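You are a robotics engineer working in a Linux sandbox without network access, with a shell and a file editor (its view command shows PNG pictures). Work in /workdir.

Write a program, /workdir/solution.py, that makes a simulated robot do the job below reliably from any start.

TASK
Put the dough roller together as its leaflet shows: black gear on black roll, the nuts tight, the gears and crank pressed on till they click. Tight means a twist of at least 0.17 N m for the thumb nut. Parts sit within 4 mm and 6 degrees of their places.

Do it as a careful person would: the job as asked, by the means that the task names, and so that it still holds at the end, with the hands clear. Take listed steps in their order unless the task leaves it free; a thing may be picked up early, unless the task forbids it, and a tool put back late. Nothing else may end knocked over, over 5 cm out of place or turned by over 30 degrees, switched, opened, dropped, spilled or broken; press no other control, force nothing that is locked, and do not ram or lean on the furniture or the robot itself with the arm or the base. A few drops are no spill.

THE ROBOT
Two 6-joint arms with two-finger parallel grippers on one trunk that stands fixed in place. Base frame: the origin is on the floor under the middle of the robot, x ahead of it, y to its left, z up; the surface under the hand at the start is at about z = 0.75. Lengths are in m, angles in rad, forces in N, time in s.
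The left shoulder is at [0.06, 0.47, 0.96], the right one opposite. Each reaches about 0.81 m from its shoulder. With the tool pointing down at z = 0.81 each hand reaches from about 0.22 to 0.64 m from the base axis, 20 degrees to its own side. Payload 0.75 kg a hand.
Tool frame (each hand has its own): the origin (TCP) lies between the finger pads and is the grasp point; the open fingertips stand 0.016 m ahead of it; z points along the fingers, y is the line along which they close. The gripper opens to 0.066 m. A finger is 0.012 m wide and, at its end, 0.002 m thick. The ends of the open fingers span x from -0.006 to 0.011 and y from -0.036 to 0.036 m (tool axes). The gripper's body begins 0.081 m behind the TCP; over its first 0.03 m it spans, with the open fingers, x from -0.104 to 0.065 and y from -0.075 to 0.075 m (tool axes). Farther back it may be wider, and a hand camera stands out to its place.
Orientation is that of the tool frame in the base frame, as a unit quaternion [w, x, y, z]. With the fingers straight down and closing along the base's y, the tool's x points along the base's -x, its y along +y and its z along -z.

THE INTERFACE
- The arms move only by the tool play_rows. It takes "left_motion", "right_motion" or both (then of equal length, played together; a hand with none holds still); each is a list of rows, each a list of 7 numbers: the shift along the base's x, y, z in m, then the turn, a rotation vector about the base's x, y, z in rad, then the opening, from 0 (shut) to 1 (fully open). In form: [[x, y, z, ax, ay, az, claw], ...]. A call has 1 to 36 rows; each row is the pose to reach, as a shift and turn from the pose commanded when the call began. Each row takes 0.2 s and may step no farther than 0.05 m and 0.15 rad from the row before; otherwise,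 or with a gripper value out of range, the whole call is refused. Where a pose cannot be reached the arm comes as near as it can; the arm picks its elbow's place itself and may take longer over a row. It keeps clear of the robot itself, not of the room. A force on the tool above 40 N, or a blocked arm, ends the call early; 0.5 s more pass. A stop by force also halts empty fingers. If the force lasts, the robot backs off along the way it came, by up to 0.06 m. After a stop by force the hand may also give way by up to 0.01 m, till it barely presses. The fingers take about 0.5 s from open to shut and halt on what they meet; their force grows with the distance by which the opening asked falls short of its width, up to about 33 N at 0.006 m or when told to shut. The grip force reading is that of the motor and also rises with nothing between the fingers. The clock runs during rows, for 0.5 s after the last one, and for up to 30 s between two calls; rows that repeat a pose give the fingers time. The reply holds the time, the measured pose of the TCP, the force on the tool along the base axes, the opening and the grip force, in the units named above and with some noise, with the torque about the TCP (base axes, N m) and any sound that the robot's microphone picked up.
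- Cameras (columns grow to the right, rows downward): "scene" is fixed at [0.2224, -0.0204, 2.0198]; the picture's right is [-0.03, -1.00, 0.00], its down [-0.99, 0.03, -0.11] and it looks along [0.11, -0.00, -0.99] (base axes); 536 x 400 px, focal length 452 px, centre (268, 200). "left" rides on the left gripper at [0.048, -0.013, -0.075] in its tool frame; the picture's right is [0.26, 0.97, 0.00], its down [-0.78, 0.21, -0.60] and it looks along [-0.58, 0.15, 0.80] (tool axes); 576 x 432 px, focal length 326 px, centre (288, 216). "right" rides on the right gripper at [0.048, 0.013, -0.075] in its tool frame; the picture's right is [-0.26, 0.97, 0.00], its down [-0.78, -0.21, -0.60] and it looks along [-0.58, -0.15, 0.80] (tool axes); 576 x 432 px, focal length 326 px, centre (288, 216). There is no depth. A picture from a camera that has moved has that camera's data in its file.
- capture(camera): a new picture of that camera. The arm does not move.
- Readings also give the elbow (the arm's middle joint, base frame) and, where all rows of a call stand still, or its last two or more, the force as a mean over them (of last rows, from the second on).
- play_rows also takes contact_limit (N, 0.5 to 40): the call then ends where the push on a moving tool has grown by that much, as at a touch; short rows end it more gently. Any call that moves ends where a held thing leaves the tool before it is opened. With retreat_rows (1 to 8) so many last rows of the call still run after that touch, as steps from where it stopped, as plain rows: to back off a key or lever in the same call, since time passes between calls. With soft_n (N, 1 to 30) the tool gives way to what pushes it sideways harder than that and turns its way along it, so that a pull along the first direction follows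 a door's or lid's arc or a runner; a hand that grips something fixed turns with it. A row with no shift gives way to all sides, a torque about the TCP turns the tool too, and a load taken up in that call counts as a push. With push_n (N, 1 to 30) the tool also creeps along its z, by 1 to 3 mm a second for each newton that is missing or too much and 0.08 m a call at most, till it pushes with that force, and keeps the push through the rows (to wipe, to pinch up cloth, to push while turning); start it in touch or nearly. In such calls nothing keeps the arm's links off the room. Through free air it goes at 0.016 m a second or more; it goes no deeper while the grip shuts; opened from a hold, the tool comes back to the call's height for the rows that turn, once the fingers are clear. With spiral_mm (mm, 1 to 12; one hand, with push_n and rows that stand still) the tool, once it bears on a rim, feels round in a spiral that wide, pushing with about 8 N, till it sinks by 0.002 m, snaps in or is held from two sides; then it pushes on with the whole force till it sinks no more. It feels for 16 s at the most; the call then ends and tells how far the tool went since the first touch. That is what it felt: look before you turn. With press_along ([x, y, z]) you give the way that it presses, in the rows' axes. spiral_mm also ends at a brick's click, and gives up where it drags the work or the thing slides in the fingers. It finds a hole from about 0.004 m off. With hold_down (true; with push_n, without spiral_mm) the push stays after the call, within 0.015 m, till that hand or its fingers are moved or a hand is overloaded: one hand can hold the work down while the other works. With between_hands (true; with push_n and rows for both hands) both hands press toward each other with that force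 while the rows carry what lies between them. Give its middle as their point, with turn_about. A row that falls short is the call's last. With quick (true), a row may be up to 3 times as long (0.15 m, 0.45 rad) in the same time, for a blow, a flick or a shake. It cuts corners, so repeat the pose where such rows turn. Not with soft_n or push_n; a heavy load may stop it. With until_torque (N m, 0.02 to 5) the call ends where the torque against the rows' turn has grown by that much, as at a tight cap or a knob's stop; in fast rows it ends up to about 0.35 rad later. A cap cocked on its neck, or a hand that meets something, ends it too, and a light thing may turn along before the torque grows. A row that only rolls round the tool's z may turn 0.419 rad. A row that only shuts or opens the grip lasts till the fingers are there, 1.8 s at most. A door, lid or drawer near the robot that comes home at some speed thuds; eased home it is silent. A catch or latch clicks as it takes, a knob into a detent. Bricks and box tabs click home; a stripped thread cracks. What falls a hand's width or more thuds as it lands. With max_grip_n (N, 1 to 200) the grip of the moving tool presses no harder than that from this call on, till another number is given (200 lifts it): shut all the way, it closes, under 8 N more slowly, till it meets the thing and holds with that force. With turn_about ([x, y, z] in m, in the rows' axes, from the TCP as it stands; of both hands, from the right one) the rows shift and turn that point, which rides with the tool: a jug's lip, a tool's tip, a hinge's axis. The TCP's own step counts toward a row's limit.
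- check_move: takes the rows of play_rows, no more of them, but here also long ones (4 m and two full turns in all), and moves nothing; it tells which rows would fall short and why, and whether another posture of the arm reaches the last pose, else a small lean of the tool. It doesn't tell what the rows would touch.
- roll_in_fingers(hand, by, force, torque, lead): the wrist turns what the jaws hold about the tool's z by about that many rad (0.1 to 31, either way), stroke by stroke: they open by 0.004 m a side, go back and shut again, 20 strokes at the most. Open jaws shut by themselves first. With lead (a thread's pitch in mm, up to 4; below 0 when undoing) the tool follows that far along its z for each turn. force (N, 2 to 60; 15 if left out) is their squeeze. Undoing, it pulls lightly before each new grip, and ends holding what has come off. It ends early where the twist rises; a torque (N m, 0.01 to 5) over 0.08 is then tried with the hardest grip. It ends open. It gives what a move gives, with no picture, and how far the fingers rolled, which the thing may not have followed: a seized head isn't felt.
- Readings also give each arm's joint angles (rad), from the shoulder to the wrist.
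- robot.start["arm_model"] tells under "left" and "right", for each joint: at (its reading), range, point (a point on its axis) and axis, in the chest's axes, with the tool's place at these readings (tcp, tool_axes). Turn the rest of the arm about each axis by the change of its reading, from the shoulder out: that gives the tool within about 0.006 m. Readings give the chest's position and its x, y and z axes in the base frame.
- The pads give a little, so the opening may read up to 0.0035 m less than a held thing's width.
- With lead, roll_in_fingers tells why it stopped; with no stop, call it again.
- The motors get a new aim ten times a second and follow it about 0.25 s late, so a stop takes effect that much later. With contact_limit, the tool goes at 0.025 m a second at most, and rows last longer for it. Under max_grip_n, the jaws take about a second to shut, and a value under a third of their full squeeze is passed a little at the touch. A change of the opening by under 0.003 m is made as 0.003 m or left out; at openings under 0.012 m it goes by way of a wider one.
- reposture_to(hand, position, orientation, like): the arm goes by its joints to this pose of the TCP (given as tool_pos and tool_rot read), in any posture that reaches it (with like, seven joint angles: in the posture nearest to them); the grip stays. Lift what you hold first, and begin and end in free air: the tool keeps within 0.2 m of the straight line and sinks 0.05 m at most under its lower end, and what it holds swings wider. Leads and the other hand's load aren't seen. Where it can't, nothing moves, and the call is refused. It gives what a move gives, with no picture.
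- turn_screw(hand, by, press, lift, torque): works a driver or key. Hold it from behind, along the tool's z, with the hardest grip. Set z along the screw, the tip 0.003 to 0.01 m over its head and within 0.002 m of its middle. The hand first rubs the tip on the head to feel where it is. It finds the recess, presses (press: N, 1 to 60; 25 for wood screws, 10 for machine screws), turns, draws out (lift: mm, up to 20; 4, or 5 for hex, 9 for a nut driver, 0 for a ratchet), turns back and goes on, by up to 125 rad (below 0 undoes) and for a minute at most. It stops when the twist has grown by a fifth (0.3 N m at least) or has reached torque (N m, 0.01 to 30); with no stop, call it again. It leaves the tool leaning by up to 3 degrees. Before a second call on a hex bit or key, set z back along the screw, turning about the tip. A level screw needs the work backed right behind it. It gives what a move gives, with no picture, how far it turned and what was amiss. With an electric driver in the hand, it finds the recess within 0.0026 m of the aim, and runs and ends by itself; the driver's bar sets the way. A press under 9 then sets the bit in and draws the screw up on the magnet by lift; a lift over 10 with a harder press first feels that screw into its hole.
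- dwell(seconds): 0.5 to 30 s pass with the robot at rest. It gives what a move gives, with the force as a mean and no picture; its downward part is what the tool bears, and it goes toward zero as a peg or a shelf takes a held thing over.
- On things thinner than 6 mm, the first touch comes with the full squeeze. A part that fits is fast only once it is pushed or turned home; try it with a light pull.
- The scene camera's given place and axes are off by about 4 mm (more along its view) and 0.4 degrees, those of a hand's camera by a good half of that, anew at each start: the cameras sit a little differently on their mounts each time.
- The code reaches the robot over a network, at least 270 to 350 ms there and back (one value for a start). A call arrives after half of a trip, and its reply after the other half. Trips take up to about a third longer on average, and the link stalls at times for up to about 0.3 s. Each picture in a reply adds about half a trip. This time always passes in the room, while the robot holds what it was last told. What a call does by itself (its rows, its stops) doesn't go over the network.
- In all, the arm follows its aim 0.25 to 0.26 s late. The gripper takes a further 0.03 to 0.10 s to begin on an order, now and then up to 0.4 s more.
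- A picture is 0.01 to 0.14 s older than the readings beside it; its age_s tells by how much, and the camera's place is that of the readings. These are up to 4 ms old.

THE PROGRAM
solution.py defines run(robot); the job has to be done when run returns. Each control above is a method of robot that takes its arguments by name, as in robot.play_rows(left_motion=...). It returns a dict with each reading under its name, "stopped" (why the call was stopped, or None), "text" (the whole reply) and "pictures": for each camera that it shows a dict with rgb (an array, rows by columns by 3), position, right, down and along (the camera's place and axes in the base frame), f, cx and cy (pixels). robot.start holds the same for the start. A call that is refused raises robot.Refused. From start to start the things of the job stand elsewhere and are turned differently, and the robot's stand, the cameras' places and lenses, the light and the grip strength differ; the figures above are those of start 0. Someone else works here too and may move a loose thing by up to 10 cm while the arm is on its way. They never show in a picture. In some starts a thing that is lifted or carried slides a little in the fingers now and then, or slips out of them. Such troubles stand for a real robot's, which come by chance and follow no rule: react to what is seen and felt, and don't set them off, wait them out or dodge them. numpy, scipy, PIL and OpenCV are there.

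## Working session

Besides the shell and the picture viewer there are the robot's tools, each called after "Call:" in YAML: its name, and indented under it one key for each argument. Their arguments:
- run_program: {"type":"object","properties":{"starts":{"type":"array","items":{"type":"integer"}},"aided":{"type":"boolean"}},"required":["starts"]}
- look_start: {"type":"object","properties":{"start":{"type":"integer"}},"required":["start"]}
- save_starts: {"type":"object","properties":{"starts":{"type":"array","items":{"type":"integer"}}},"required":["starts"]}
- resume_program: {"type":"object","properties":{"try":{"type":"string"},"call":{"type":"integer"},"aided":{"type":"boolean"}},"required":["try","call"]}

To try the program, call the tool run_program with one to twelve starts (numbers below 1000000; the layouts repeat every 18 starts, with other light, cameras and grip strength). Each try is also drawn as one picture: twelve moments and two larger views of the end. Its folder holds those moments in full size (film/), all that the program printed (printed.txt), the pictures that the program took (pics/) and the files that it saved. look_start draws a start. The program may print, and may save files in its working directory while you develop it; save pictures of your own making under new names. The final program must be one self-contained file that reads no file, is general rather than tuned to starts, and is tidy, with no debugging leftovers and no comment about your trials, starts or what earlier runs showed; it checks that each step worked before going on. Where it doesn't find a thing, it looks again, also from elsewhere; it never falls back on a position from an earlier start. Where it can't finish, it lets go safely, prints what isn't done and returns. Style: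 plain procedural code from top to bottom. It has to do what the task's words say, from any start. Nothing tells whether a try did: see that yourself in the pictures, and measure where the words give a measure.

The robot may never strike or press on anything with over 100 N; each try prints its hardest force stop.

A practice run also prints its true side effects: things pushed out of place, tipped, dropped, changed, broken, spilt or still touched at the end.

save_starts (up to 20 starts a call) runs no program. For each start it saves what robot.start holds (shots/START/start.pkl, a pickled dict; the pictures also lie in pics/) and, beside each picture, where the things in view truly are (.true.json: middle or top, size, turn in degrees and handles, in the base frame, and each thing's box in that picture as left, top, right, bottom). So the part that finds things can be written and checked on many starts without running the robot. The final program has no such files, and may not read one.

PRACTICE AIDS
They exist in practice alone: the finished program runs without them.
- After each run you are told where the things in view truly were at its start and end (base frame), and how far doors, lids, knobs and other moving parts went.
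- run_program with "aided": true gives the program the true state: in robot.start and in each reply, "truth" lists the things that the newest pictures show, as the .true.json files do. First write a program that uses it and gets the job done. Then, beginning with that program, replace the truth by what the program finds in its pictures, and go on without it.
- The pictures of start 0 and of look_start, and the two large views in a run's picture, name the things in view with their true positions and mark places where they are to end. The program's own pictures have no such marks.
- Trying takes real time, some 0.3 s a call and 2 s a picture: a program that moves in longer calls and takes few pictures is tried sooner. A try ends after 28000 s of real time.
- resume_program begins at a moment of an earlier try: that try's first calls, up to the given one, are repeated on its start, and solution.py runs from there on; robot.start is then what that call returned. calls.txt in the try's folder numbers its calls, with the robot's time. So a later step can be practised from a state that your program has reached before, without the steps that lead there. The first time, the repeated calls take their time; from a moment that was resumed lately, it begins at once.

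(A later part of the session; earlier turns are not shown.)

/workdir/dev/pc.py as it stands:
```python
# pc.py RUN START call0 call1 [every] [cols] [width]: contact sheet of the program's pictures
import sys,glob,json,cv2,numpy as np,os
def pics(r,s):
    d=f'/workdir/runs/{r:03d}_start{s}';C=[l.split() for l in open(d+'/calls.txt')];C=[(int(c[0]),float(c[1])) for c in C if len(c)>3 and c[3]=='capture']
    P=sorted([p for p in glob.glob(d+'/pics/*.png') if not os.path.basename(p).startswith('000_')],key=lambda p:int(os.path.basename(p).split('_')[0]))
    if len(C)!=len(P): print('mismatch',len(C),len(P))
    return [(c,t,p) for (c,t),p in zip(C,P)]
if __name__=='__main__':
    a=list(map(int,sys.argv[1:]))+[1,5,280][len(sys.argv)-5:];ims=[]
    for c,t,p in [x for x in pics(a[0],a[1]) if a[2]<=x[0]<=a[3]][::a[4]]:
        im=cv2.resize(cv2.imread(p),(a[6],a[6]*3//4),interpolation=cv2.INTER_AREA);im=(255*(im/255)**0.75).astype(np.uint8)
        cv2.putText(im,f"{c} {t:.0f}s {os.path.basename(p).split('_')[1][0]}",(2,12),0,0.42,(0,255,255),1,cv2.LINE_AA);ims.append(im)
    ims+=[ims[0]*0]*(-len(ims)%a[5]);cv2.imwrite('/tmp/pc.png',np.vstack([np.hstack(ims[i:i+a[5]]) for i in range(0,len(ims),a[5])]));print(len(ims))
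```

```bash
cd /workdir; cat src/65_survey.py; cat src/50_finding.py; grep -n "def floor_under" -A22 src/*.py
```

```text
# ---------------------------------------------------------------- looking round

SIGHTINGS = []
SPOT_IN_PICTURE = unit([0, -0.25, 1])


def viewpoints(arm, targets, distances, steepness, margin, tries=600, lowest=0):
    """Random postures in which the hand's camera looks at one of the targets from free air."""
    azimuth, elevation = RNG.uniform(0, 2 * np.pi, tries), np.radians(RNG.uniform(*steepness, tries))
    R = turns(2, azimuth) @ turns(1, np.pi / 2 + elevation) @ turns(2, RNG.uniform(0, 2 * np.pi, tries))
    eyes = np.reshape(targets, (-1, 3))[RNG.integers(np.size(targets) // 3, size=tries)] - R[:, :, 2] * RNG.uniform(*distances, (tries, 1))
    tools = poses(eyes, R @ upright_turn(SPOT_IN_PICTURE)) @ inv(arm['mount'])
    qs = postures(arm, tools[(tools[:, 2, :] @ np.c_[hand_points(OPEN), np.ones(120)].T).min(1) > lowest]).reshape(-1, 6)
    qs = qs[(np.abs(qs[:, 4]) > 0.3) & (np.abs(qs[:, 3]) < 1.9) & (qs[:, 2] > 0.45)][:tries // 4]
    return qs[clearance(arm, qs, OPEN, obstacles()[::4]) > margin] if len(qs) else qs


def joint_distance(qs, q):
    return norm((qs - q) * (2, 2, 1.5, 1, 1.5, 0.6))


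def visit(arm, qs):
    """Takes a picture from each posture that can be reached, the nearest first."""
    views, qs = [], list(qs)
    park(other_arm(arm))
    while qs:
        try:
            travel(arm, qs.pop(int(joint_distance(np.array(qs), arm['q']).argmin())))
            views.append(look(arm['hand']))
        except Setback:
            pass
    return views


def sharpness_over(view, cells):
    rays = view['T'][:3, 3] - cells
    return in_sight(view, cells) * np.minimum(0.36 / norm(rays), 1) ** 2 * unit(rays)[:, 2] ** 2


def sweep(arm, cells, wanted, count):
    """Pictures that between them show these cells of the table; wanted tells how much each cell still needs."""
    park(other_arm(arm))
    qs = viewpoints(arm, cells, (0.3, 0.42), (55, 90), 0.025, 1500, 0.93)
    if not len(qs):
        return []
    covers = np.array([sharpness_over(dict(arm['sample view'], T=T), cells) for T in tool_pose(arm, qs) @ arm['mount']])
    chosen = []
    for _ in range(count):
        best = np.argmax(covers @ wanted)
        chosen.append(qs[best])
        wanted *= 1 - 0.75 * covers[best]
        covers[joint_distance(qs, qs[best]) < 0.6] = 0
    return visit(arm, chosen)


def table_cells():
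    cells = MAP[::8, ::8].reshape(-1, 3).astype(float)
    return cells[on_table(cells, 0) & (cells[:, 0] < TABLE['near'] + 0.53) & (cells[:, 1] < TABLE['right'] + 1.13)]


def survey():
    """Finds the frame and what stands round it, calibrates both arms on them and returns pictures of the whole table."""
    for arm in ARMS.values():
        reposture(arm, resting_aim(arm, arm['q']) - (0, 0.15, 0, 0, 0, 0))
        reposture(arm, resting_aim(arm, parking_posture(arm)))
    scene = look('scene')
    TABLE.update(right=-0.75)
    frame = find_landmark(scene, 'frame', clues([scene], KINDS['frame'], 1, (), 0.07)[0], 0.06, 36)
    for name, offset, reach in (('rack board', (0, 0.29, 0), 0.11), ('gear board', (0, -0.35, 0), 0.11), ('leaflet', (0.29, -0.04, 0), 0.12)):
        find_landmark(scene, name, frame['T'][:3, 3] + offset, reach, 26)
    TABLE.update(right=-0.56)
    views = [scene]
    sightings = sightings_of(frame, views, fit(views, frame['shape'], frame['T'], belief(LYING_FLAT), (3, 2), doubt=3))
    for arm in ARMS.values():
        qs = viewpoints(arm, middle_of(frame), (0.27, 0.36), (42, 90), 0.028, 2000, 0.96)
        chosen = [qs[joint_distance(qs, arm['q']).argmin()]]
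        while len(chosen) < 6:
            chosen.append(qs[np.min([joint_distance(qs, q) for q in chosen], 0).argmax()])
        seen = visit(arm, chosen)
        find_mount(arm, seen)
        arm['sample view'] = dict(seen[0], image=None, joints=dict(seen[0]['joints']))
        sightings += [sighting for view in seen for sighting in sight_frame(frame, view)]
        views += seen
    calibrate(sightings, views)
    find_table(views)
    cells = table_cells()
    wanted = np.prod([1 - 0.5 * sharpness_over(view, cells) for view in views], 0)
    for arm, count in ((ARMS['right'], 7), (ARMS['left'], 4)):
        views += sweep(arm, cells, wanted, count)
    for reaches in ((8, 6, 4, 3, 2), (3, 2)):
        sightings = []
        for thing in things_named('frame', 'rack board', 'gear board'):
            sightings += sightings_of(thing, views, fit(views, thing['shape'], thing['T'], belief(LYING_FLAT), reaches, all_but(thing), 3))
        calibrate(sightings, views)
    find_table(views)
    SIGHTINGS.extend(sightings)
    return views


def look_round(centre=None, radius=0.0):
    """New pictures of the whole table, or of what lies within a radius of a spot."""
    cells = table_cells()
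    cells = cells if centre is None else cells[norm(cells - centre) < radius]
    wanted, views = np.ones(len(cells)), []
    for arm in ARMS.values() if centre is None else [nearer_arm(centre)]:
        arm['claw'] = 1.0
        views += sweep(arm, cells, wanted, 6 if centre is None else 4) if len(cells) else []
    return views


PARTS = {'cover': 1, 'guard': 1, 'block': 2, 'bar': 2, 'idler roll': 1, 'drive roll': 1, 'black gear': 1, 'white gear': 1, 'crank': 1,
         'nut': 4, 'tray': 1, 'chute': 1}


def take_stock(views, least):
    """Adds the parts that the views show to the known things. Returns the names of those still missing."""
    for name, count in PARTS.items():
        missing = count - len(things_named(name))
        for found in find(views, name, missing) if missing else ():
            note('stock', name, round(found['quality'], 2), truth_error(KINDS[name], found['T']))  #dev
            if found['quality'] > least:
                THINGS.append(dict(shape=KINDS[name], T=settled(KINDS[name], found['T']), state='loose', views=[]))
    return [name for name, count in PARTS.items() if len(things_named(name)) < count]


def nearer_arm(spot):
    return min(ARMS.values(), key=lambda arm: norm(spot - arm['shoulder']))


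def close_views(arm, points, count, others, taken=()):
    """Pictures of some points from near by, each from another side than the pictures already taken."""
    spot = points.mean(0)
    radius = norm(points - spot).max()
    park(other_arm(arm))
    arm['claw'] = 1.0
    for farther in (0, 0.06, 0.12):
        qs = viewpoints(arm, spot, (0.11 + 0.8 * radius + farther, 0.16 + 1.6 * radius + farther), (32, 82), 0.016, 1600)
        if len(qs) > 12:
            break
    qs = qs[np.argsort(joint_distance(qs, arm['q']))[:50]]
    cameras = tool_pose(arm, qs) @ arm['mount']
    rays = cameras[:, :3, 3] - spot
    merits = np.array([unblocked(dict(arm['sample view'], T=T), points, others).mean() ** 2 for T in cameras]) / norm(rays)
    merits *= (0.5 + unit(rays)[:, 2]) / (1 + 0.15 * joint_distance(qs, arm['q']))
    sides, chosen = [unit(view['T'][:3, 3] - spot) for view in taken], []
    while len(chosen) < min(count, len(qs)):
        k = np.argmax(merits * np.prod([np.minimum(norm(unit(rays) - side) / 0.7, 1) for side in sides], 0))
        chosen.append(qs[k])
        sides.append(unit(rays[k]))
    return visit(arm, chosen)


def marks_of(thing):
    return apply(thing['T'], thing['shape']['edge'][evenly(np.arange(len(thing['shape']['edge'])), 24)])


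def inspect(thing):
    """Looks closely at a loose part to learn how it lies. If it is no longer there, it is searched for."""
    shape, others = thing['shape'], all_but(thing)
    for attempt in range(4):
        arm, views = nearer_arm(middle_of(thing)), []
        for count in (2, 1):
            views += close_views(arm, marks_of(thing), count, others, views)
            found = examine(views, shape, middle_of(thing), 0.008 + 0.3 * shape['radius'], others, [thing['T']])
            note('inspect', shape['name'], round(found['quality'], 2), found['quality'] and truth_error(shape, found['T']))  #dev
            found['quality'] and snap('inspect', found['views'], shape, found['seen'])  #dev
            if not 0.25 < found['quality'] < 0.6:
                break
        if found['quality'] > 0.45 - 0.03 * attempt:
            thing.update(T=settled(shape, found['T']), views=found['views'])
            return
        search(thing, look_round(middle_of(thing), 0.14) if attempt == 0 else look_round())
    raise Setback(f"the {shape['name']} is not to be found")


def search(thing, views):
    """Looks for a part that is no longer where it was."""
    for found in find(views, thing['shape']['name'], 1, all_but(thing)):
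        note('search', thing['shape']['name'], round(found['quality'], 2), truth_error(thing['shape'], found['T']))  #dev
        if found['quality'] > 0.3:
            thing['T'] = settled(thing['shape'], found['T'])
            thing.pop('way', None)


# ---------------------------------------------------------------- finding things on the table

SURE = 0.6
CELL = 0.003
MAP = np.stack(np.meshgrid(np.arange(0.2, 1.0, CELL), np.arange(-0.8, 0.65, CELL), [0.765], indexing='ij'), -1)[:, :, 0].astype(np.float32)


def things_named(*names):
    return [thing for thing in THINGS if thing['shape']['name'] in names]


def loose_things():
    return [thing for thing in THINGS if thing['state'] == 'loose']


def all_but(thing):
    return [other for other in THINGS if other is not thing]


def middle_of(thing):
    return apply(thing['T'], thing['shape']['middle'])


def lying_at(point, yaw):
    return poses(np.r_[point[:2], TABLE_Z], turns(2, yaw))


def floor_under(points, inset=0.0):
    """The height of the table, a board or the frame's base under each point. With an inset, the boards' rims don't count."""
    height = np.full(np.shape(points)[:-1], TABLE_Z)
    for thing in things_named('rack board', 'gear board', 'frame'):
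        corner = thing['shape']['solids'][0].max((0, 1))
        height[np.all(np.abs(apply(inv(thing['T']), points)[..., :2]) < corner[:2] - inset, -1)] = TABLE_Z + corner[2]
    return height


def heights_of(points):
    """How high the points of a lying thing are over what it lies on. One that seems to cut into a board's rim lies beside it."""
    heights = points[:, 2] - floor_under(points)
    return np.where(heights < -0.003, points[:, 2] - floor_under(points, 0.004), heights)


def upright_turn(up):
    """The turn that brings this direction of a shape upward."""
    axis = np.cross(up, EZ)
    return turn(unit(axis + 1e-9 * EX) * np.arctan2(norm(axis), up @ EZ))


def resting_turns(shape):
    """All the ways in which a loose thing may be turned."""
    ups = []
    for rest in shape['rests']:
        for tilt in np.radians((0,) + shape['tilts']):
            for a in np.linspace(0, 2 * np.pi, 1 if tilt == 0 else 8, endpoint=False):
                up = upright_turn(rest).T @ (np.sin(tilt) * np.cos(a), np.sin(tilt) * np.sin(a), np.cos(tilt))
                axis = shape['round_about']
                gaps = [norm(up - u) if axis is None else abs(np.arccos(up @ axis * 0.9999) - np.arccos(u @ axis * 0.9999)) for u in ups]
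                gaps += [norm(up * (-1, -1, 1) - u) for u in ups if shape['twofold']]
                if min(gaps, default=1) > 0.7 * np.radians(shape['tilts'][0]):
                    ups.append(up)
    yaws = turns(2, np.radians(np.arange(0, 360, shape['yaw_step'])))
    return np.concatenate([yaws @ upright_turn(up) for up in ups])


def resting_poses(shape, turned, eye, spot, floor):
    """The shape turned in these ways, resting on the floor, with its middle on the line from the eye to the spot."""
    heights = floor - ((shape['corners'] - shape['middle']) @ turned[:, 2].T).min(0)
    middles = eye + (spot - eye) * ((heights - eye[2]) / (spot[2] - eye[2]))[:, None]
    return poses(middles - turned @ shape['middle'], turned)


def lies_flat(shape, T):
    along = None if shape['round_about'] is None else T[2, :3] @ shape['round_about']
    return np.max(shape['rests'] @ T[2, :3]) > 0.99999 or (along is not None and abs(along) < 0.002)


def settled(shape, T):
    """The pose put right by what is known of lying things: they touch what they lie on, and mostly lie flat."""
    rest = shape['rests'][np.argmax(shape['rests'] @ T[2, :3])]
    if shape['round_about'] is not None and abs(T[2, :3] @ shape['round_about']) < 0.7:
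        rest = unit(T[2, :3] * (1 - shape['round_about']))
    points = np.vstack([shape['corners'], shape['edge']])
    if rest @ T[2, :3] > np.cos(0.09) and np.ptp(apply(T, points)[:, 2] - heights_of(apply(T, points))) < 0.001:
        T = nudged(T, np.r_[0, 0, 0, np.cross(T[:3, :3] @ rest, EZ)], apply(T, shape['middle']))
    height = heights_of(apply(T, points)).min()
    return shifted(T, -height * EZ) if -0.005 < height < 0.003 else T


def unexplained(view, colour, known):
    """Where the picture shows this colour (for steel: sharp edges) outside the things already known."""
    image, free = view['image'], without_leaflet(view)['free']
    if colour in ('steel', 'white'):
        slope = np.hypot(cv2.Sobel(image, cv2.CV_32F, 1, 0), cv2.Sobel(image, cv2.CV_32F, 0, 1)).mean(2) / 8
        share = cv2.dilate(edge_strength(slope / 2), np.ones((3, 3))) * cv2.dilate(colour_share(view, image, 'steel'), np.ones((3, 3)))
    else:
        share = colour_share(view, image, colour)
    for thing in known:
        for k, solid in enumerate(thing['shape']['solids']):
            corners = apply(thing['T'], solid)
            if thing['shape']['tint'] != 'wood':
                paint_over(view, free, corners.reshape(-1, 3), 3)
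            elif colour in ('steel', 'white'):
                for side in range(4):
                    paint_over(view, free, (corners if k else corners[:, [side - 1, side]]).reshape(-1, 3), 3)
    return share, free


def clues(views, shape, count, known, margin):
    """The spots on the table that look most like this kind of thing."""
    total, weight = 0, 0.02
    for view in views:
        share, free = unexplained(view, shape['tint'], known)
        uv, depth = project(view, MAP)
        rays = view['T'][:3, 3] - MAP
        sharpness = (pixels(free, uv) > 200) * (depth > 0.02) * np.minimum(MM * view['f'] / norm(rays), 1) * unit(rays)[..., 2] ** 4
        total, weight = total + sharpness * pixels(share, uv), weight + sharpness
    in_reach = np.min([norm(MAP - arm['shoulder']) for arm in ARMS.values()], 0) < 0.9
    evidence = (total / weight * on_table(MAP, margin) * in_reach).astype(np.float32)
    evidence = cv2.GaussianBlur(evidence, (0, 0), min(0.45 * shape['radius'], 0.05) / CELL)
    spots = []
    for _ in range(count):
        peak = np.unravel_index(evidence.argmax(), evidence.shape)
        if evidence[peak] > 0.04:
            spots.append(MAP[peak].astype(float))
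            evidence[norm(MAP - MAP[peak]) < 0.9 * shape['radius'] + 0.005] = 0
    return spots


def on_table(points, margin):
    x, y = points[..., 0] - TABLE['near'], points[..., 1] - TABLE['right']
    return (x > margin) & (x < TABLE['depth'] - margin) & (y > margin) & (y < TABLE['length'] - margin)


def best_views(views, spot, radius, count):
    """The views that show a spot best, each from another side than the ones before it."""
    around = spot + radius * np.c_[circle(0.8, sides=8), np.full(8, 0.2)]
    rays = [view['T'][:3, 3] - spot for view in views]
    merits = np.array([unblocked(view, around, things_named('frame', 'leaflet', 'cover')).mean() ** 2 * view['f'] / norm(ray) * unit(ray)[2]
                       for view, ray in zip(views, rays)])
    chosen = []
    while len(chosen) < count and merits.max(initial=0) > 20:
        k = merits.argmax()
        chosen.append(views[k])
        merits *= np.clip(norm(unit(rays) - unit(rays[k])) / 0.4, 0.3, 1)
        merits[k] = 0
    return chosen


def judge(views, shape, found, others):
    """Adds to a fit how well edges and colour bear it out."""
    shares = found['counts'] / max(found['counts'].sum(), 1)
    inside, beside = shares @ [colour_fit(view, shape, seen, others) for view, seen in zip(views, found['seen'])]
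    colour = 0.4 + 0.6 * inside - 0.1 * beside if shape['tint'] == 'steel' else inside - 0.5 * beside
    found['quality'] = (shares @ found['edges']) * (0.5 + 0.5 * colour) * min(1, found['counts'].sum() / 30)
    return found


def quality_of(found):
    return found['quality']


def rack_places(name):
    """Where on the boards this kind of thing is kept."""
    places = {'drive roll': [('rack board', (-26.3, -125.6, 29), 0)], 'idler roll': [('rack board', (-26.3, -63.6, 29), 0)],
              'white gear': [('gear board', (69, -5, 25), 0)], 'black gear': [('gear board', (129, -5, 25), 0)]}
    slots = [('rack board', (0, y, 8), yaw) for y in (35.2, 120.2) for yaw in (0, np.pi)] * (name in ('guard', 'chute'))
    return [things_named(board)[0]['T'] @ pose(np.array(place) * MM, turn(yaw * EZ)) for board, place, yaw in places.get(name, slots)]


def without_leaflet(view):
    """A copy of a view with the leaflet blanked out, as its drawings look much like parts."""
    free = view['free'].copy()
    for thing in things_named('leaflet'):
        corners = thing['shape']['corners']
        paint_over(view, free, apply(thing['T'], corners + 0.01 * np.sign(corners - thing['shape']['middle'])), 2)
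    return dict(view, free=free)


def examine(views, shape, spot, reach, others, likely=()):
    """The pose near a spot in which this kind of thing fits the views best. Of poses that fit alike, the one that explains more
    edges is taken, or the one that is turned like a likely pose. Over the frame a thing may lie high up."""
    views = best_views([without_leaflet(view) for view in views], spot, shape['radius'], 4)
    if not views:
        return dict(quality=0)
    if 'turned' not in shape:
        shape['turned'] = resting_turns(shape)
        shape['flat'] = shape['turned'][(shape['turned'][:, 2] @ shape['rests'].T).max(1) > 0.9999]
    floor, likely = floor_under(spot[None])[0], list(likely) + rack_places(shape['name'])
    floors = np.unique(floor_under(spot + np.c_[circle(shape['radius'], sides=8), np.zeros(8)]))
    lifts = [0] + [0.055] * int(floor > BOARD_Z + 0.001)
    guesses = [T for T in likely if norm((apply(T, shape['middle']) - spot)[:2]) < 0.05]
    for view, count in zip(views, (4, 3)):
        eye = view['T'][:3, 3]
        for turned, level, wanted in [(shape['turned'], floor + lift, count) for lift in lifts] + [(shape['flat'], level, 1) for level in floors]:
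            for _, T in scan(view, shape, resting_poses(shape, turned, eye, spot, level), reach, wanted):
                guesses.append(resting_poses(shape, T[None, :3, :3], eye, apply(T, shape['middle']), level)[0])

    def refined(T, views, reaches):
        found = judge(views, shape, fit(views, shape, T, belief([0.01] * 3 + [0.25] * 3), reaches, others, 1.5), others)
        corners = apply(found['T'], shape['corners'])
        height = heights_of(corners).min()
        skin = apply(found['T'], shape['skin'][::5])
        shared = [np.mean(depth_outside(other['shape'], apply(inv(other['T']), skin)) < 0.001) for other in others
                  if 'board' not in other['shape']['name'] and other['shape']['name'] != 'frame' and norm(middle_of(other) - spot) < 0.1]
        found['quality'] *= np.interp(height, (-0.012, -0.005, 0.012 + 2 * lifts[-1], 0.04 + 2 * lifts[-1]), (0.87, 1, 1, 0.7))
        found['quality'] *= np.interp(corners[:, 2].min() - TABLE_Z, (-0.012, -0.005), (0.7, 1))
        found['quality'] *= np.interp(max(shared, default=0), (0.15, 0.4), (1, 0.4))
        found['quality'] *= np.interp(room_gap(corners + 0.05 * EZ).min(), (-0.03, -0.018), (0.4, 1))
        found['quality'] *= np.interp(max(in_sight(view, skin).mean() for view in views), (0.3, 0.7), (0.5, 1))
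        familiar = sum(norm(difference(aligned(shape, found['T'], T), T)[3:]) < 0.5 for T in likely)
        return dict(found, merit=found['quality'] * np.sqrt(found['counts'].sum()) * (1 + 0.04 * familiar))
    fits = []
    for found in sorted([refined(T, views[:3], (9, 6, 4, 3)) for T in guesses], key=lambda found: -found['merit']):
        fits += [found] * all(mismatch(shape, found['T'], other['T']) > 0.002 for other in fits)
    return dict(max([refined(found['T'], views, (5, 4, 3, 2)) for found in fits[:3]], key=lambda found: found['merit']), views=views)


def find(views, name, wanted=1, others=THINGS):
    """The best places for so many things of a kind."""
    shape, fits = KINDS[name], []
    racked = [apply(T, shape['middle']) for T in rack_places(name)[::2]]
    for spot in racked + clues(views, shape, wanted + 4, others, 0.022 if shape['tint'] == 'steel' else 0.006):
        if sum(found['quality'] > SURE for found in fits) >= wanted:
            break
        reach = 0.008 + 0.4 * shape['radius']
        found = examine(views, shape, spot, reach, others)
        if 0.25 < found['quality'] < SURE:
            found = max(found, examine(views, shape, apply(found['T'], shape['middle']), reach, others), key=quality_of)
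        twins = [f for f in fits if found['quality'] > 0 and norm(apply(f['T'], shape['middle']) - apply(found['T'], shape['middle'])) < 0.015]
        if found['quality'] > max([f['quality'] for f in twins], default=0):
            fits = [f for f in fits if all(f is not twin for twin in twins)] + [found]
    return sorted(fits, key=quality_of, reverse=True)[:wanted]


def find_table(views):
    """The table's near edge and its right end, where the wall is: the lines across which the pictures change most."""
    def line_score(points, across):
        total, count = 0, 1
        for view in views:
            a, b = (pixels(view['image'], project(view, points + s * across)[0]).astype(np.float32) for s in (-1, 1))
            seen = in_sight(view, points - across) & in_sight(view, points + across) & (norm(points - view['T'][:3, 3]) < (0.7 if view['arm'] else 3))
            total, count = total + np.sum(seen * edge_strength(norm(a - b) / 5), 1), count + seen.sum(1)
        return total / (count + 20)
    xs, ys = np.arange(0.2, 0.42, MM), np.arange(-0.8, -0.55, MM)
    near = line_score(np.stack(np.broadcast_arrays(xs[:, None], np.linspace(-0.58, 0.4, 100), TABLE_Z), -1), 0.002 * EX)
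    TABLE['near'] = xs[cv2.blur(near, (1, 3)).argmax()]
    ends = np.stack(np.broadcast_arrays(TABLE['near'] + np.linspace(0.02, 0.7, 70), ys[:, None], TABLE_Z), -1)
    right = line_score(ends, 0.002 * EY) + line_score(ends + TABLE['length'] * EY, 0.002 * EY)
    TABLE['right'] = ys[cv2.blur(right, (1, 3)).argmax()]


def find_landmark(scene, name, spot, reach, yaws):
    """Finds a big thing that stands flat on the table, near a spot of the scene picture."""
    shape = KINDS[name]
    guesses = lying_at(spot, np.radians(np.arange(-90 - yaws, -89 + yaws, shape['yaw_step'])))
    fits = []
    for _, T in scan(scene, shape, guesses, reach, 3):
        T = resting_poses(shape, T[None, :3, :3], scene['T'][:3, 3], apply(T, shape['middle']), TABLE_Z)[0]
        T = lying_at(T[:3, 3], np.arctan2(T[1, 0], T[0, 0]))
        fits.append(judge([scene], shape, fit([scene], shape, T, belief(LYING_FLAT), (7, 5, 3, 2), doubt=3), ()))
    found = max(fits, key=quality_of)
    THINGS.append(dict(shape=shape, T=found['T'], state='fixed', quality=found['quality']))
    return THINGS[-1]
src/50_finding.py:30:def floor_under(points, inset=0.0):
src/50_finding.py-31-    """The height of the table, a board or the frame's base under each point. With an inset, the boards' rims don't count."""
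src/50_finding.py-32-    height = np.full(np.shape(points)[:-1], TABLE_Z)
src/50_finding.py-33-    for thing in things_named('rack board', 'gear board', 'frame'):
src/50_finding.py-34-        corner = thing['shape']['solids'][0].max((0, 1))
src/50_finding.py-35-        height[np.all(np.abs(apply(inv(thing['T']), points)[..., :2]) < corner[:2] - inset, -1)] = TABLE_Z + corner[2]
src/50_finding.py-36-    return height
src/50_finding.py-37-
src/50_finding.py-38-
src/50_finding.py-39-def heights_of(points):
src/50_finding.py-40-    """How high the points of a lying thing are over what it lies on. One that seems to cut into a board's rim lies beside it."""
src/50_finding.py-41-    heights = points[:, 2] - floor_under(points)
src/50_finding.py-42-    return np.where(heights < -0.003, points[:, 2] - floor_under(points, 0.004), heights)
src/50_finding.py-43-
src/50_finding.py-44-
src/50_finding.py-45-def upright_turn(up):
src/50_finding.py-46-    """The turn that brings this direction of a shape upward."""
src/50_finding.py-47-    axis = np.cross(up, EZ)
src/50_finding.py-48-    return turn(unit(axis + 1e-9 * EX) * np.arctan2(norm(axis), up @ EZ))
src/50_finding.py-49-
src/50_finding.py-50-
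src/50_finding.py-51-def resting_turns(shape):
src/50_finding.py-52-    """All the ways in which a loose thing may be turned."""
```

```bash
cd /workdir; python3 dev/pc.py 43 2002 946 1000 1 4 400
```

```text
24
```

View /tmp/pc.png

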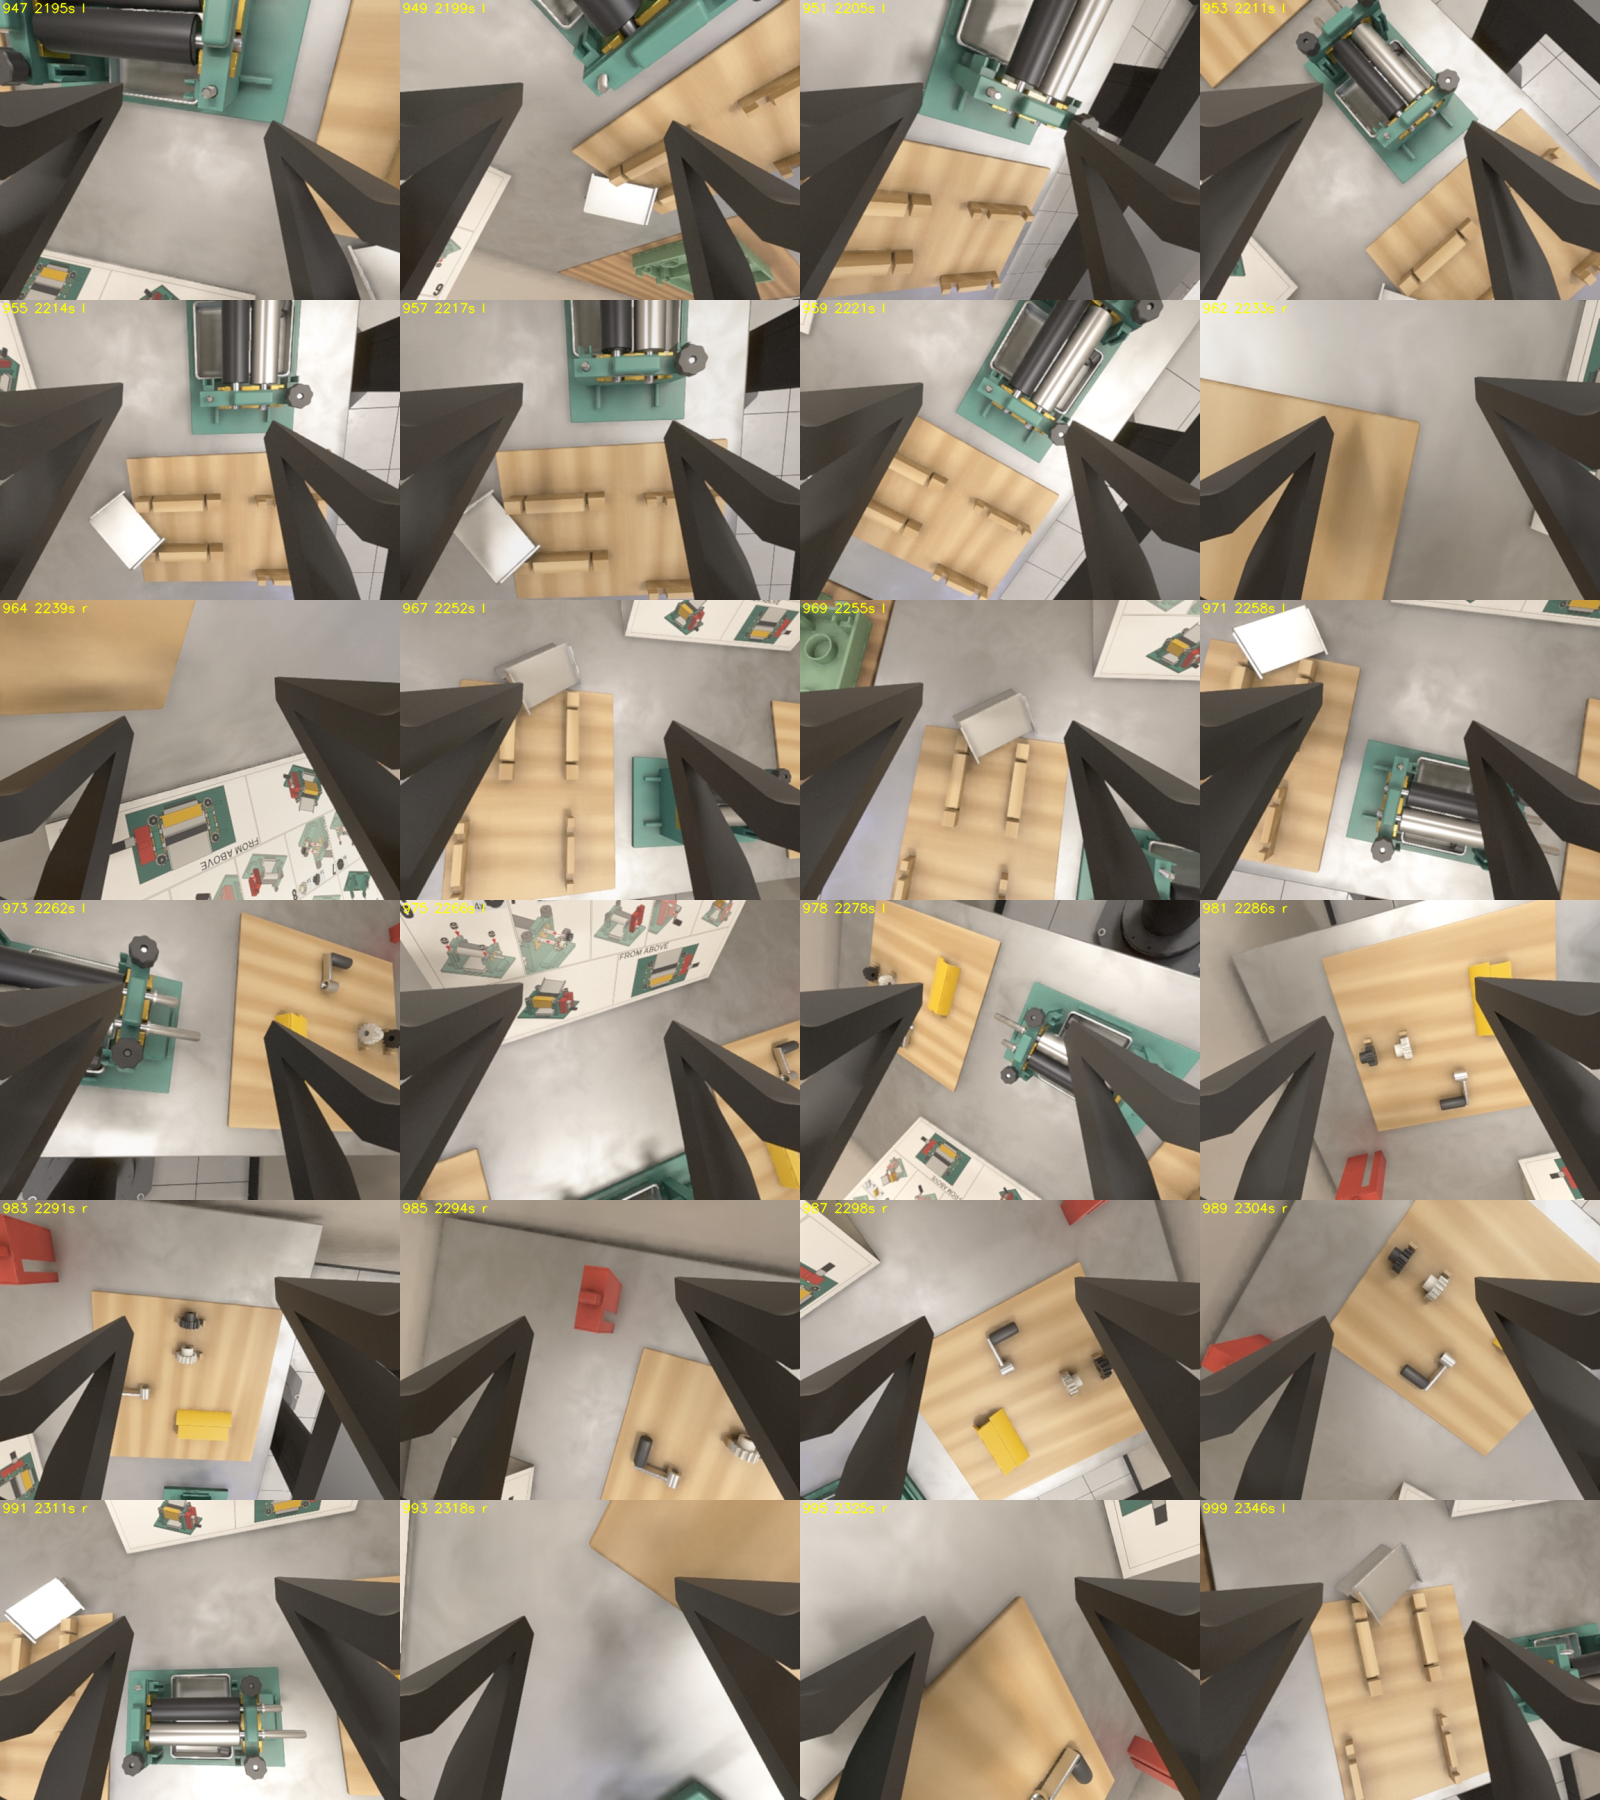

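```bash
cd /workdir; cat dev/lib.py; cat dev/t22.py; cat src/72_planning.py | head -150
```

```text
import sys,glob,time,pickle; sys.path.insert(0,'/workdir/dev')
for f in sorted(glob.glob('/workdir/src/*.py')): exec(compile(open(f).read(),f,'exec'))
from lg import load,grid
np.set_printoptions(precision=2,suppress=True,linewidth=170)
def show(view,items,sc=1,size=None,centre=None,others=(),cols=((255,0,255),(0,255,0),(0,200,255))):
    im=np.clip((view['image']/15.)**2-8,0,255);im=(255*(im/255)**0.8).astype(np.uint8)
    im[view['free']==0]=im[view['free']==0]*[1,0.8,0.8]
    if size is None: o=np.zeros(2);size=im.shape[1::-1]
    else:
        if centre is None: centre=project(view,apply(items[0][1],items[0][0]['middle']))[0]
        o=np.array(centre)-np.array(size)/2
    im=cv2.warpAffine(im,np.array([[sc,0,-o[0]*sc],[0,sc,-o[1]*sc]]),(int(size[0]*sc),int(size[1]*sc)),flags=cv2.INTER_CUBIC)
    for it in items:
        sh,T=it[:2];idx=edges_in_view(view,sh,T,[t for t in others if t['T'] is not T])[0]
        if len(idx)==0: continue
        for p in (project(view,apply(T,sh['edge'][idx]))[0]-o)*sc: cv2.circle(im,tuple(int(x) for x in np.round(p*16)),int(8+3*min(sc,2)),cols[it[2] if len(it)>2 else 0],-1,cv2.LINE_AA,4)
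    return im
def views11(n):
    L=load(f'/workdir/runs/011_start{n}/log.pkl');CASTS.clear();THINGS.clear();set_up_arms(L[0]['start']);return L
def view_of(l):
    take_readings(l['read']);return make_view(l['cam'],l['pic'])
def calibrated(n):
    L=views11(n);c,s,T=pickle.load(open(f'/workdir/dev/cal{n}.pkl','rb'));SCENE_CALIBRATION[:]=s
    for h in c: ARMS[h]['calibration'],ARMS[h]['mount']=c[h]
    V=[view_of(l) for l in L[1:]]
    for v,l in zip(V,L[1:]): v['tag']=l['tag'];v['l']=l
    return V,T
def rect(V,T,lo,hi,z,sc=2,step=20):
    # best-view mosaic on plane z of frame T (mm); picture right=+x, up=+y
    a=np.arange(lo[0],hi[0],1/sc);b=np.arange(hi[1],lo[1],-1/sc)
    P=apply(T,np.insert(np.stack(np.meshgrid(a,b),-1),2,z,axis=2)*MM);best=np.zeros(P.shape[:2]);out=np.zeros(P.shape,np.uint8)
    for v in V:
        uv,d=project(v,P);r=v['T'][:3,3]-P;w=in_sight(v,P)*v['f']/norm(r)*unit(r)[...,2]**4
        im=pixels(v['image'],uv);out[w>best]=im[w>best];best=np.maximum(best,w)
    out=(255*(np.clip((out/15.)**2-8,0,255)/255)**0.8).astype(np.uint8)
    for x in np.arange(np.ceil(lo[0]/step)*step,hi[0],step):
        for y in np.arange(np.ceil(lo[1]/step)*step,hi[1],step): cv2.circle(out,(int((x-lo[0])*sc),int((hi[1]-y)*sc)),1,(255,0,255),-1)
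        if x%(2*step)==0: cv2.putText(out,f'{x:.0f}',(int((x-lo[0])*sc)-10,out.shape[0]-3),0,0.35,(0,0,255),1,cv2.LINE_AA)
    for y in np.arange(np.ceil(lo[1]/step)*step,hi[1],step):
        if y%(2*step)==0: cv2.putText(out,f'{y:.0f}',(1,int((hi[1]-y)*sc)+4),0,0.35,(0,0,255),1,cv2.LINE_AA)
    return out
def flat(x,y,yaw=-90,z=0.75): return pose((x,y,z),turn(EZ*np.radians(yaw)))
from sn import stream
def enter_state(l):
    s=l['state'];SCENE_CALIBRATION[:]=s['scene'];TABLE.update(s['table']);CASTS.clear();CASTS.update(s['casts']);THINGS.clear()
    for t in s['things']: THINGS.append(dict(t,shape=KINDS[t['name']],views=[]))
    for h,a in s['arms'].items():
        ARMS[h]=dict(a);ARMS[h]['held']=next((t for t,k in zip(THINGS,s['held'][h]) if k),None)
    for step,k in zip(STEPS,s.get('steps',[])): step['thing']=None if k is None else THINGS[k]
    for step,k in zip(STEPS,s.get('done',[])): step['done']=k
def view_at(l):
    enter_state(l);return make_view(l['cam'],dict(l['pic'],rgb=cv2.imdecode(l['pic']['rgb'],1)))
def note(*a): print(*a) if LOUD[0] else None
LOUD=[1]
def snap(*a): pass
def truth_error(*a): return ''
exec(open('dev/lib.py').read())
import json
from pc import pics
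set_up_arms(pickle.load(open('shots/2001/start.pkl','rb')));NOM={h:dict(a,calibration=a['calibration']*0,mount=a['mount'].copy()) for h,a in ARMS.items()}
def pic(p):
    j=json.load(open(p[:-3]+'json'));return dict(j,rgb=cv2.imread(p)[...,::-1])
PP=pics(41,2001);P={c:p for c,t,p in PP}
def vw(c,w=0.066):
    p=pic(P[c]);h=P[c].split('_')[-1][:-4]
    for a in ARMS.values(): a['q']=parking_posture(a)
    if h!='scene':
        qs=postures(NOM[h],camera_as_given(p)@inv(NOM[h]['mount']))[0];qs=qs[np.isfinite(qs).all(1)];ARMS[h]['q']=qs[np.abs(qs[:,3]).argmin()];ARMS[h]['width']=w
    return make_view(h,p)
Q=[c for c,t,p in PP]
def look(c): return vw(Q.pop(0))
def reposture(*a): pass
def park(a): pass
def visit(arm,qs): return [look(0) for q in qs]
survey();print(frame_pose()[:3,3],TABLE)
move_frame(flat(0.408,0.008));arm=ARMS['right']
for st in STEPS[:14]: st['thing']=dict(shape=KINDS[st['name']],T=frame_pose()@st['T'],state='fixed');THINGS.append(st['thing'])
W=[vw(c) for c in (1523,1525,1527,1529)]
for _ in range(2): move_frame(fit(W,KINDS['frame'],frame_pose(),belief(LYING_FLAT),(26,18,12,8,5,3,2),all_but(THINGS[0]),2)['T'])
print(frame_pose()[:3,3])
def truth_seat(s): return ''
def look(c): return V[0]
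def close_views(a,p,count,o,views): return V[len(views):len(views)+count]
for pressed in ((),('crank',)):
    V=[vw(c,w) for c,w in ((1509,0.029),(1511,0.066),(1513,0.066),(1515,0.066))]
    PRESSED=pressed;st=STEPS[14];st['checks']=0
    t=dict(shape=KINDS['crank'],T=shifted(frame_pose()@st['T']@pose(R=turn(EX*np.radians(60))),0.008*EY),state='loose')
    print(check_seat(arm,t,st),is_threaded(t,st))


# ---------------------------------------------------------------- planning who carries a part, and by way of where

HANDS = ('left', 'right')
STAND_OFF = 0.045
HOP_COST = 3.0
STANDS = {'drive roll': (), 'idler roll': (), 'white gear': (EX, -EX, EZ), 'black gear': (EX, -EX, EZ), 'block': (EZ, EX, EY), 'nut': (EZ, EX),
          'bar': (EZ, EX), 'cover': (EZ, EX, -EX), 'crank': (EY, -EY), 'guard': KINDS['guard']['rests'][:1], 'chute': KINDS['chute']['rests'][:2]}
# An overturned part is set down askew, with one of these directions up, and falls from there into a pose in which it stands.
TOPPLES = {'guard': unit([(0.35, -0.25, 0.9), (-0.35, -0.25, 0.9), (0, -0.87, -0.5)]), 'bar': unit([(0.77, 0, -0.64)])}


def backed(tool, distance):
    return shifted(tool, -distance * tool[:3, 2])


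def posture_cost(q):
    """Postures are poor with the elbow stretched, the wrist straight or a joint near its end."""
    ends = np.minimum(q - LOW, HIGH - q)[..., 3:].min(-1)
    cost = (12 * np.maximum(0.9 - q[..., 2], 0) ** 2 + 10 * np.maximum(0.6 - np.abs(q[..., 4]), 0) ** 2 + 20 * np.maximum(0.35 - ends, 0) ** 2
            + 100 * np.maximum(q[..., 1] - HIGH[1] + 0.12, 0) ** 2 + 0.3 * (np.abs(q[..., 3]) > 1.9))
    return np.where((q[..., 2] > 0.45) & (np.abs(q[..., 4]) > 0.22) & (ends > 0.1), cost, np.inf)


def lean_cost(tools, way):
    return 0.8 * (1 - tools[..., :3, 2] @ unit(way))


def stance(arm, tool, grasp, way, cloud, stand_off=STAND_OFF, caution=1):
    """The cost and posture of holding a part that comes or leaves along the way, with room for the open hand to come and go."""
    tools = np.array([tool, backed(tool, stand_off / 3), backed(tool, stand_off), shifted(tool, -way / 2), shifted(tool, -way)])
    gap = hand_room(tools[:1], grasp['opening'], cloud, 0.006)[0]
    if gap < 0.0008:
        return np.inf, None
    qs = postures(arm, tools)
    costs = np.where(np.abs(qs - qs[0]).max((0, 2)) < 0.8, posture_cost(qs[0]), np.inf)
    costs[~((qs[..., 2] > 0.38) & (qs[..., 4] * np.sign(qs[0, :, 4]) > 0.15)).all(0)] = np.inf
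    for k in np.argsort(costs):
        if costs[k] < np.inf and arm_room(arm, qs[:, k], True).min() > 0.008:
            gap = min(gap, hand_room(tools[1:3], grasp['opening'], cloud, 0.006).min(), hand_room(tools[[0, 3, 4]], grasp['width'], cloud, 0.006).min())
            if gap > 0.0008:
                return lean_cost(tool, way) + caution * (costs[k] + 0.08 * max(5 - gap / MM, 0) ** 2), qs[0, k]
    return np.inf, None


def site(places, way, grasps, extra=0.0, caution=1):
    """Some poses of a part, with a first, hopeful cost for each hand, grasp and twin. With caution, awkward holds cost more."""
    places, tools = np.reshape(places, (-1, 4, 4)), np.array([grasp['tools'] for grasp in grasps])
    costs = np.full((len(places), 2) + tools.shape[:2], np.inf, np.float32)
    corners = np.c_[hand_points(0.013)[[0, 1, 2, 3, 4, 5, 6, 7] + list(range(48, 84))], np.ones(44)]
    for k, T in enumerate(places):
        placed = T @ tools
        fits = (placed[..., 2, :] @ corners.T).min(-1) > TABLE_Z - 0.003
        for h, hand in enumerate(HANDS):
            near = fits & (norm(placed[..., :3, :] @ (0, 0, -0.2, 1) - ARMS[hand]['shoulder']) < 0.603)
            if near.any():
                costs[k, h][near] = caution * posture_cost(postures(ARMS[hand], placed[near])).min(1) + lean_cost(placed[near], way)
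    extra = np.zeros(len(places)) + extra
    costs += extra[:, None, None, None]
    return dict(places=places, way=way, extra=extra, costs=costs, least=costs.min(3), known={}, stand_off=STAND_OFF, caution=caution, surcharge=0)


def free_spots(radius, cloud, keep_out):
    """Flat, free spots for a thing of this size: some near each arm and some that both may reach. Also how tight each is."""
    cells = MAP[::3, ::3].reshape(-1, 3).astype(float)
    ring = cells[:, None] + np.c_[circle(radius + 0.004, sides=8), np.zeros(8)]
    floors = floor_under(ring)
    cells[:, 2] = floors[:, 0]
    freedom = np.minimum(cKDTree(np.vstack([cloud, keep_out])[:, :2]).query(cells[:, :2])[0] - radius, room_gap(cells + 0.1 * EZ) - radius)
    good = (np.ptp(floors, axis=1) == 0) & (cells[:, 2] < BOARD_Z + 0.001) & on_table(cells, radius + 0.012) & (freedom > 0.006)
    good &= room_gap(ring + 0.02 * EZ).min(1) > 0.004
    cells, tightness = cells[good], np.maximum(1 - freedom[good] / 0.05, 0)
    left, right = (norm(cells - ARMS[hand]['shoulder'] * (1, 1, 0) - cells * EZ) for hand in HANDS)
    chosen = []
    for distance, count in ((np.abs(left - 0.45), 3), (np.abs(right - 0.45), 3), (np.maximum(left, right), 4), (left + right + np.maximum(left - 0.57, 0) * 3, 2),
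                            (left + right + np.maximum(right - 0.57, 0) * 3, 2)):
        merits = -distance - 0.08 * tightness ** 2
        for _ in range(count if len(cells) else 0):
            for k in chosen:
                merits[norm(cells - cells[k]) < 0.05] = -np.inf
            chosen += [merits.argmax()] * int(merits.max() > -np.inf)
    return cells[chosen], tightness[chosen]


def staging(shape, grasps, cloud, keep_out=np.zeros((0, 3)), ups=None):
    """Poses in which a part may be put down for a while: those in which it stands firmly, or with the given directions up."""
    places, extra = [], []
    for up in STANDS.get(shape['name'], shape['rests']) if ups is None else ups:
        corners = (shape['corners'] - shape['middle']) @ upright_turn(up).T
        turning = shape['round_about'] is None or abs(up @ shape['round_about']) < 0.9
        yaws = turns(2, np.radians(np.arange(0, 180 if shape['twofold'] and up[2] > 0.9 else 360, 30 if turning else 360)))
        for spot, tightness in zip(*free_spots(norm(corners[:, :2]).max(), cloud, keep_out)):
            for R in yaws @ upright_turn(up):
                places.append(pose(spot - corners[:, 2].min() * EZ - R @ shape['middle'], R))
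                extra.append(0.3 * tightness)
    return site(places, -0.04 * EZ, grasps, np.array(extra), 3)


def settle(where, k, h, g, grasps, cloud):
    """Checks the best twin of a hopeful entry in full. Returns the cost, the tool's pose and the posture once it has stood the check."""
    twin = where['costs'][k, h, g].argmin()
    if (k, h, g, twin) in where['known']:
        return where['known'][k, h, g, twin]
    tool = where['places'][k] @ grasps[g]['tools'][twin]
    cost, q = stance(ARMS[HANDS[h]], tool, grasps[g], where['way'], nearby(cloud, tool[None, :3, 3], 0.27), where['stand_off'], where['caution'])
    where['known'][k, h, g, twin] = dict(tool=tool, q=q, T=tool @ inv(grasps[g]['tools'][0]), arm=ARMS[HANDS[h]], grasp=grasps[g], place=k)
    where['costs'][k, h, g, twin] = cost + where['extra'][k]
    where['least'][k, h, g] = where['costs'][k, h, g].min()
    return None


def cheapest_way(start, between, goal, grasps, cloud):
    """The cheapest chain of holds from the start to the goal, through up to three places between. Returns its cost and its holds."""
    own = np.array([grasp['cost'] for grasp in grasps], np.float32)
    for _ in range(3000):
        onward, resting = [goal['least'].min(0, initial=np.inf) + goal['surcharge'] + own], []
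        for _ in range(3 if between and len(between['places']) else 0):
            resting.append((between['least'] + onward[-1]).min((1, 2)))
            onward.append((between['least'] + resting[-1][:, None, None]).min(0) + own + HOP_COST)
        totals = start['least'].min(0) + np.array(onward)
        hops, h, g = np.unravel_index(totals.argmin(), totals.shape)
        if totals.min() == np.inf:
            break
        entries = [(start, start['least'][:, h, g].argmin(), h, g)]
        for level in range(hops - 1, -1, -1):
            k = (between['least'][:, h, g] + resting[level]).argmin()
            entries.append((between, k, h, g))
            h, g = np.unravel_index((between['least'][k] + onward[level]).argmin(), onward[level].shape)
            entries.append((between, k, h, g))
        entries.append((goal, goal['least'][:, h, g].argmin(), h, g))
        holds = [settle(*entry, grasps, cloud) for entry in entries]
        if all(holds):
            return totals.min(), holds
    return np.inf, None


def is_along_stud(grasp):
    return grasp['tools'][0][2, 2] < -0.99


def seat_site(thing, steps, grasps):
    """Some seats for one kind of part as a goal. A hand that has failed there pays a toll. The crank may go on turned about its shaft.
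    A nut that is held askew can only be set on its stud, to be taken anew from above."""
    step, places = steps[0], frame_pose() @ np.array([step['T'] for step in steps])
    angles = np.radians(np.arange(-120, 121, 15)) if step['name'] == 'crank' else np.zeros(1)
    way = frame_pose()[:3, :3] @ step['way'] * (step['entry'] + 0.015)
    goal = site(places @ poses(np.zeros(3), turns(0, angles)), way, grasps, 0.5 * np.abs(angles))
    surcharge = np.where([grasp['firm'] for grasp in grasps], 0, np.inf)
    if step['name'] == 'nut':
```

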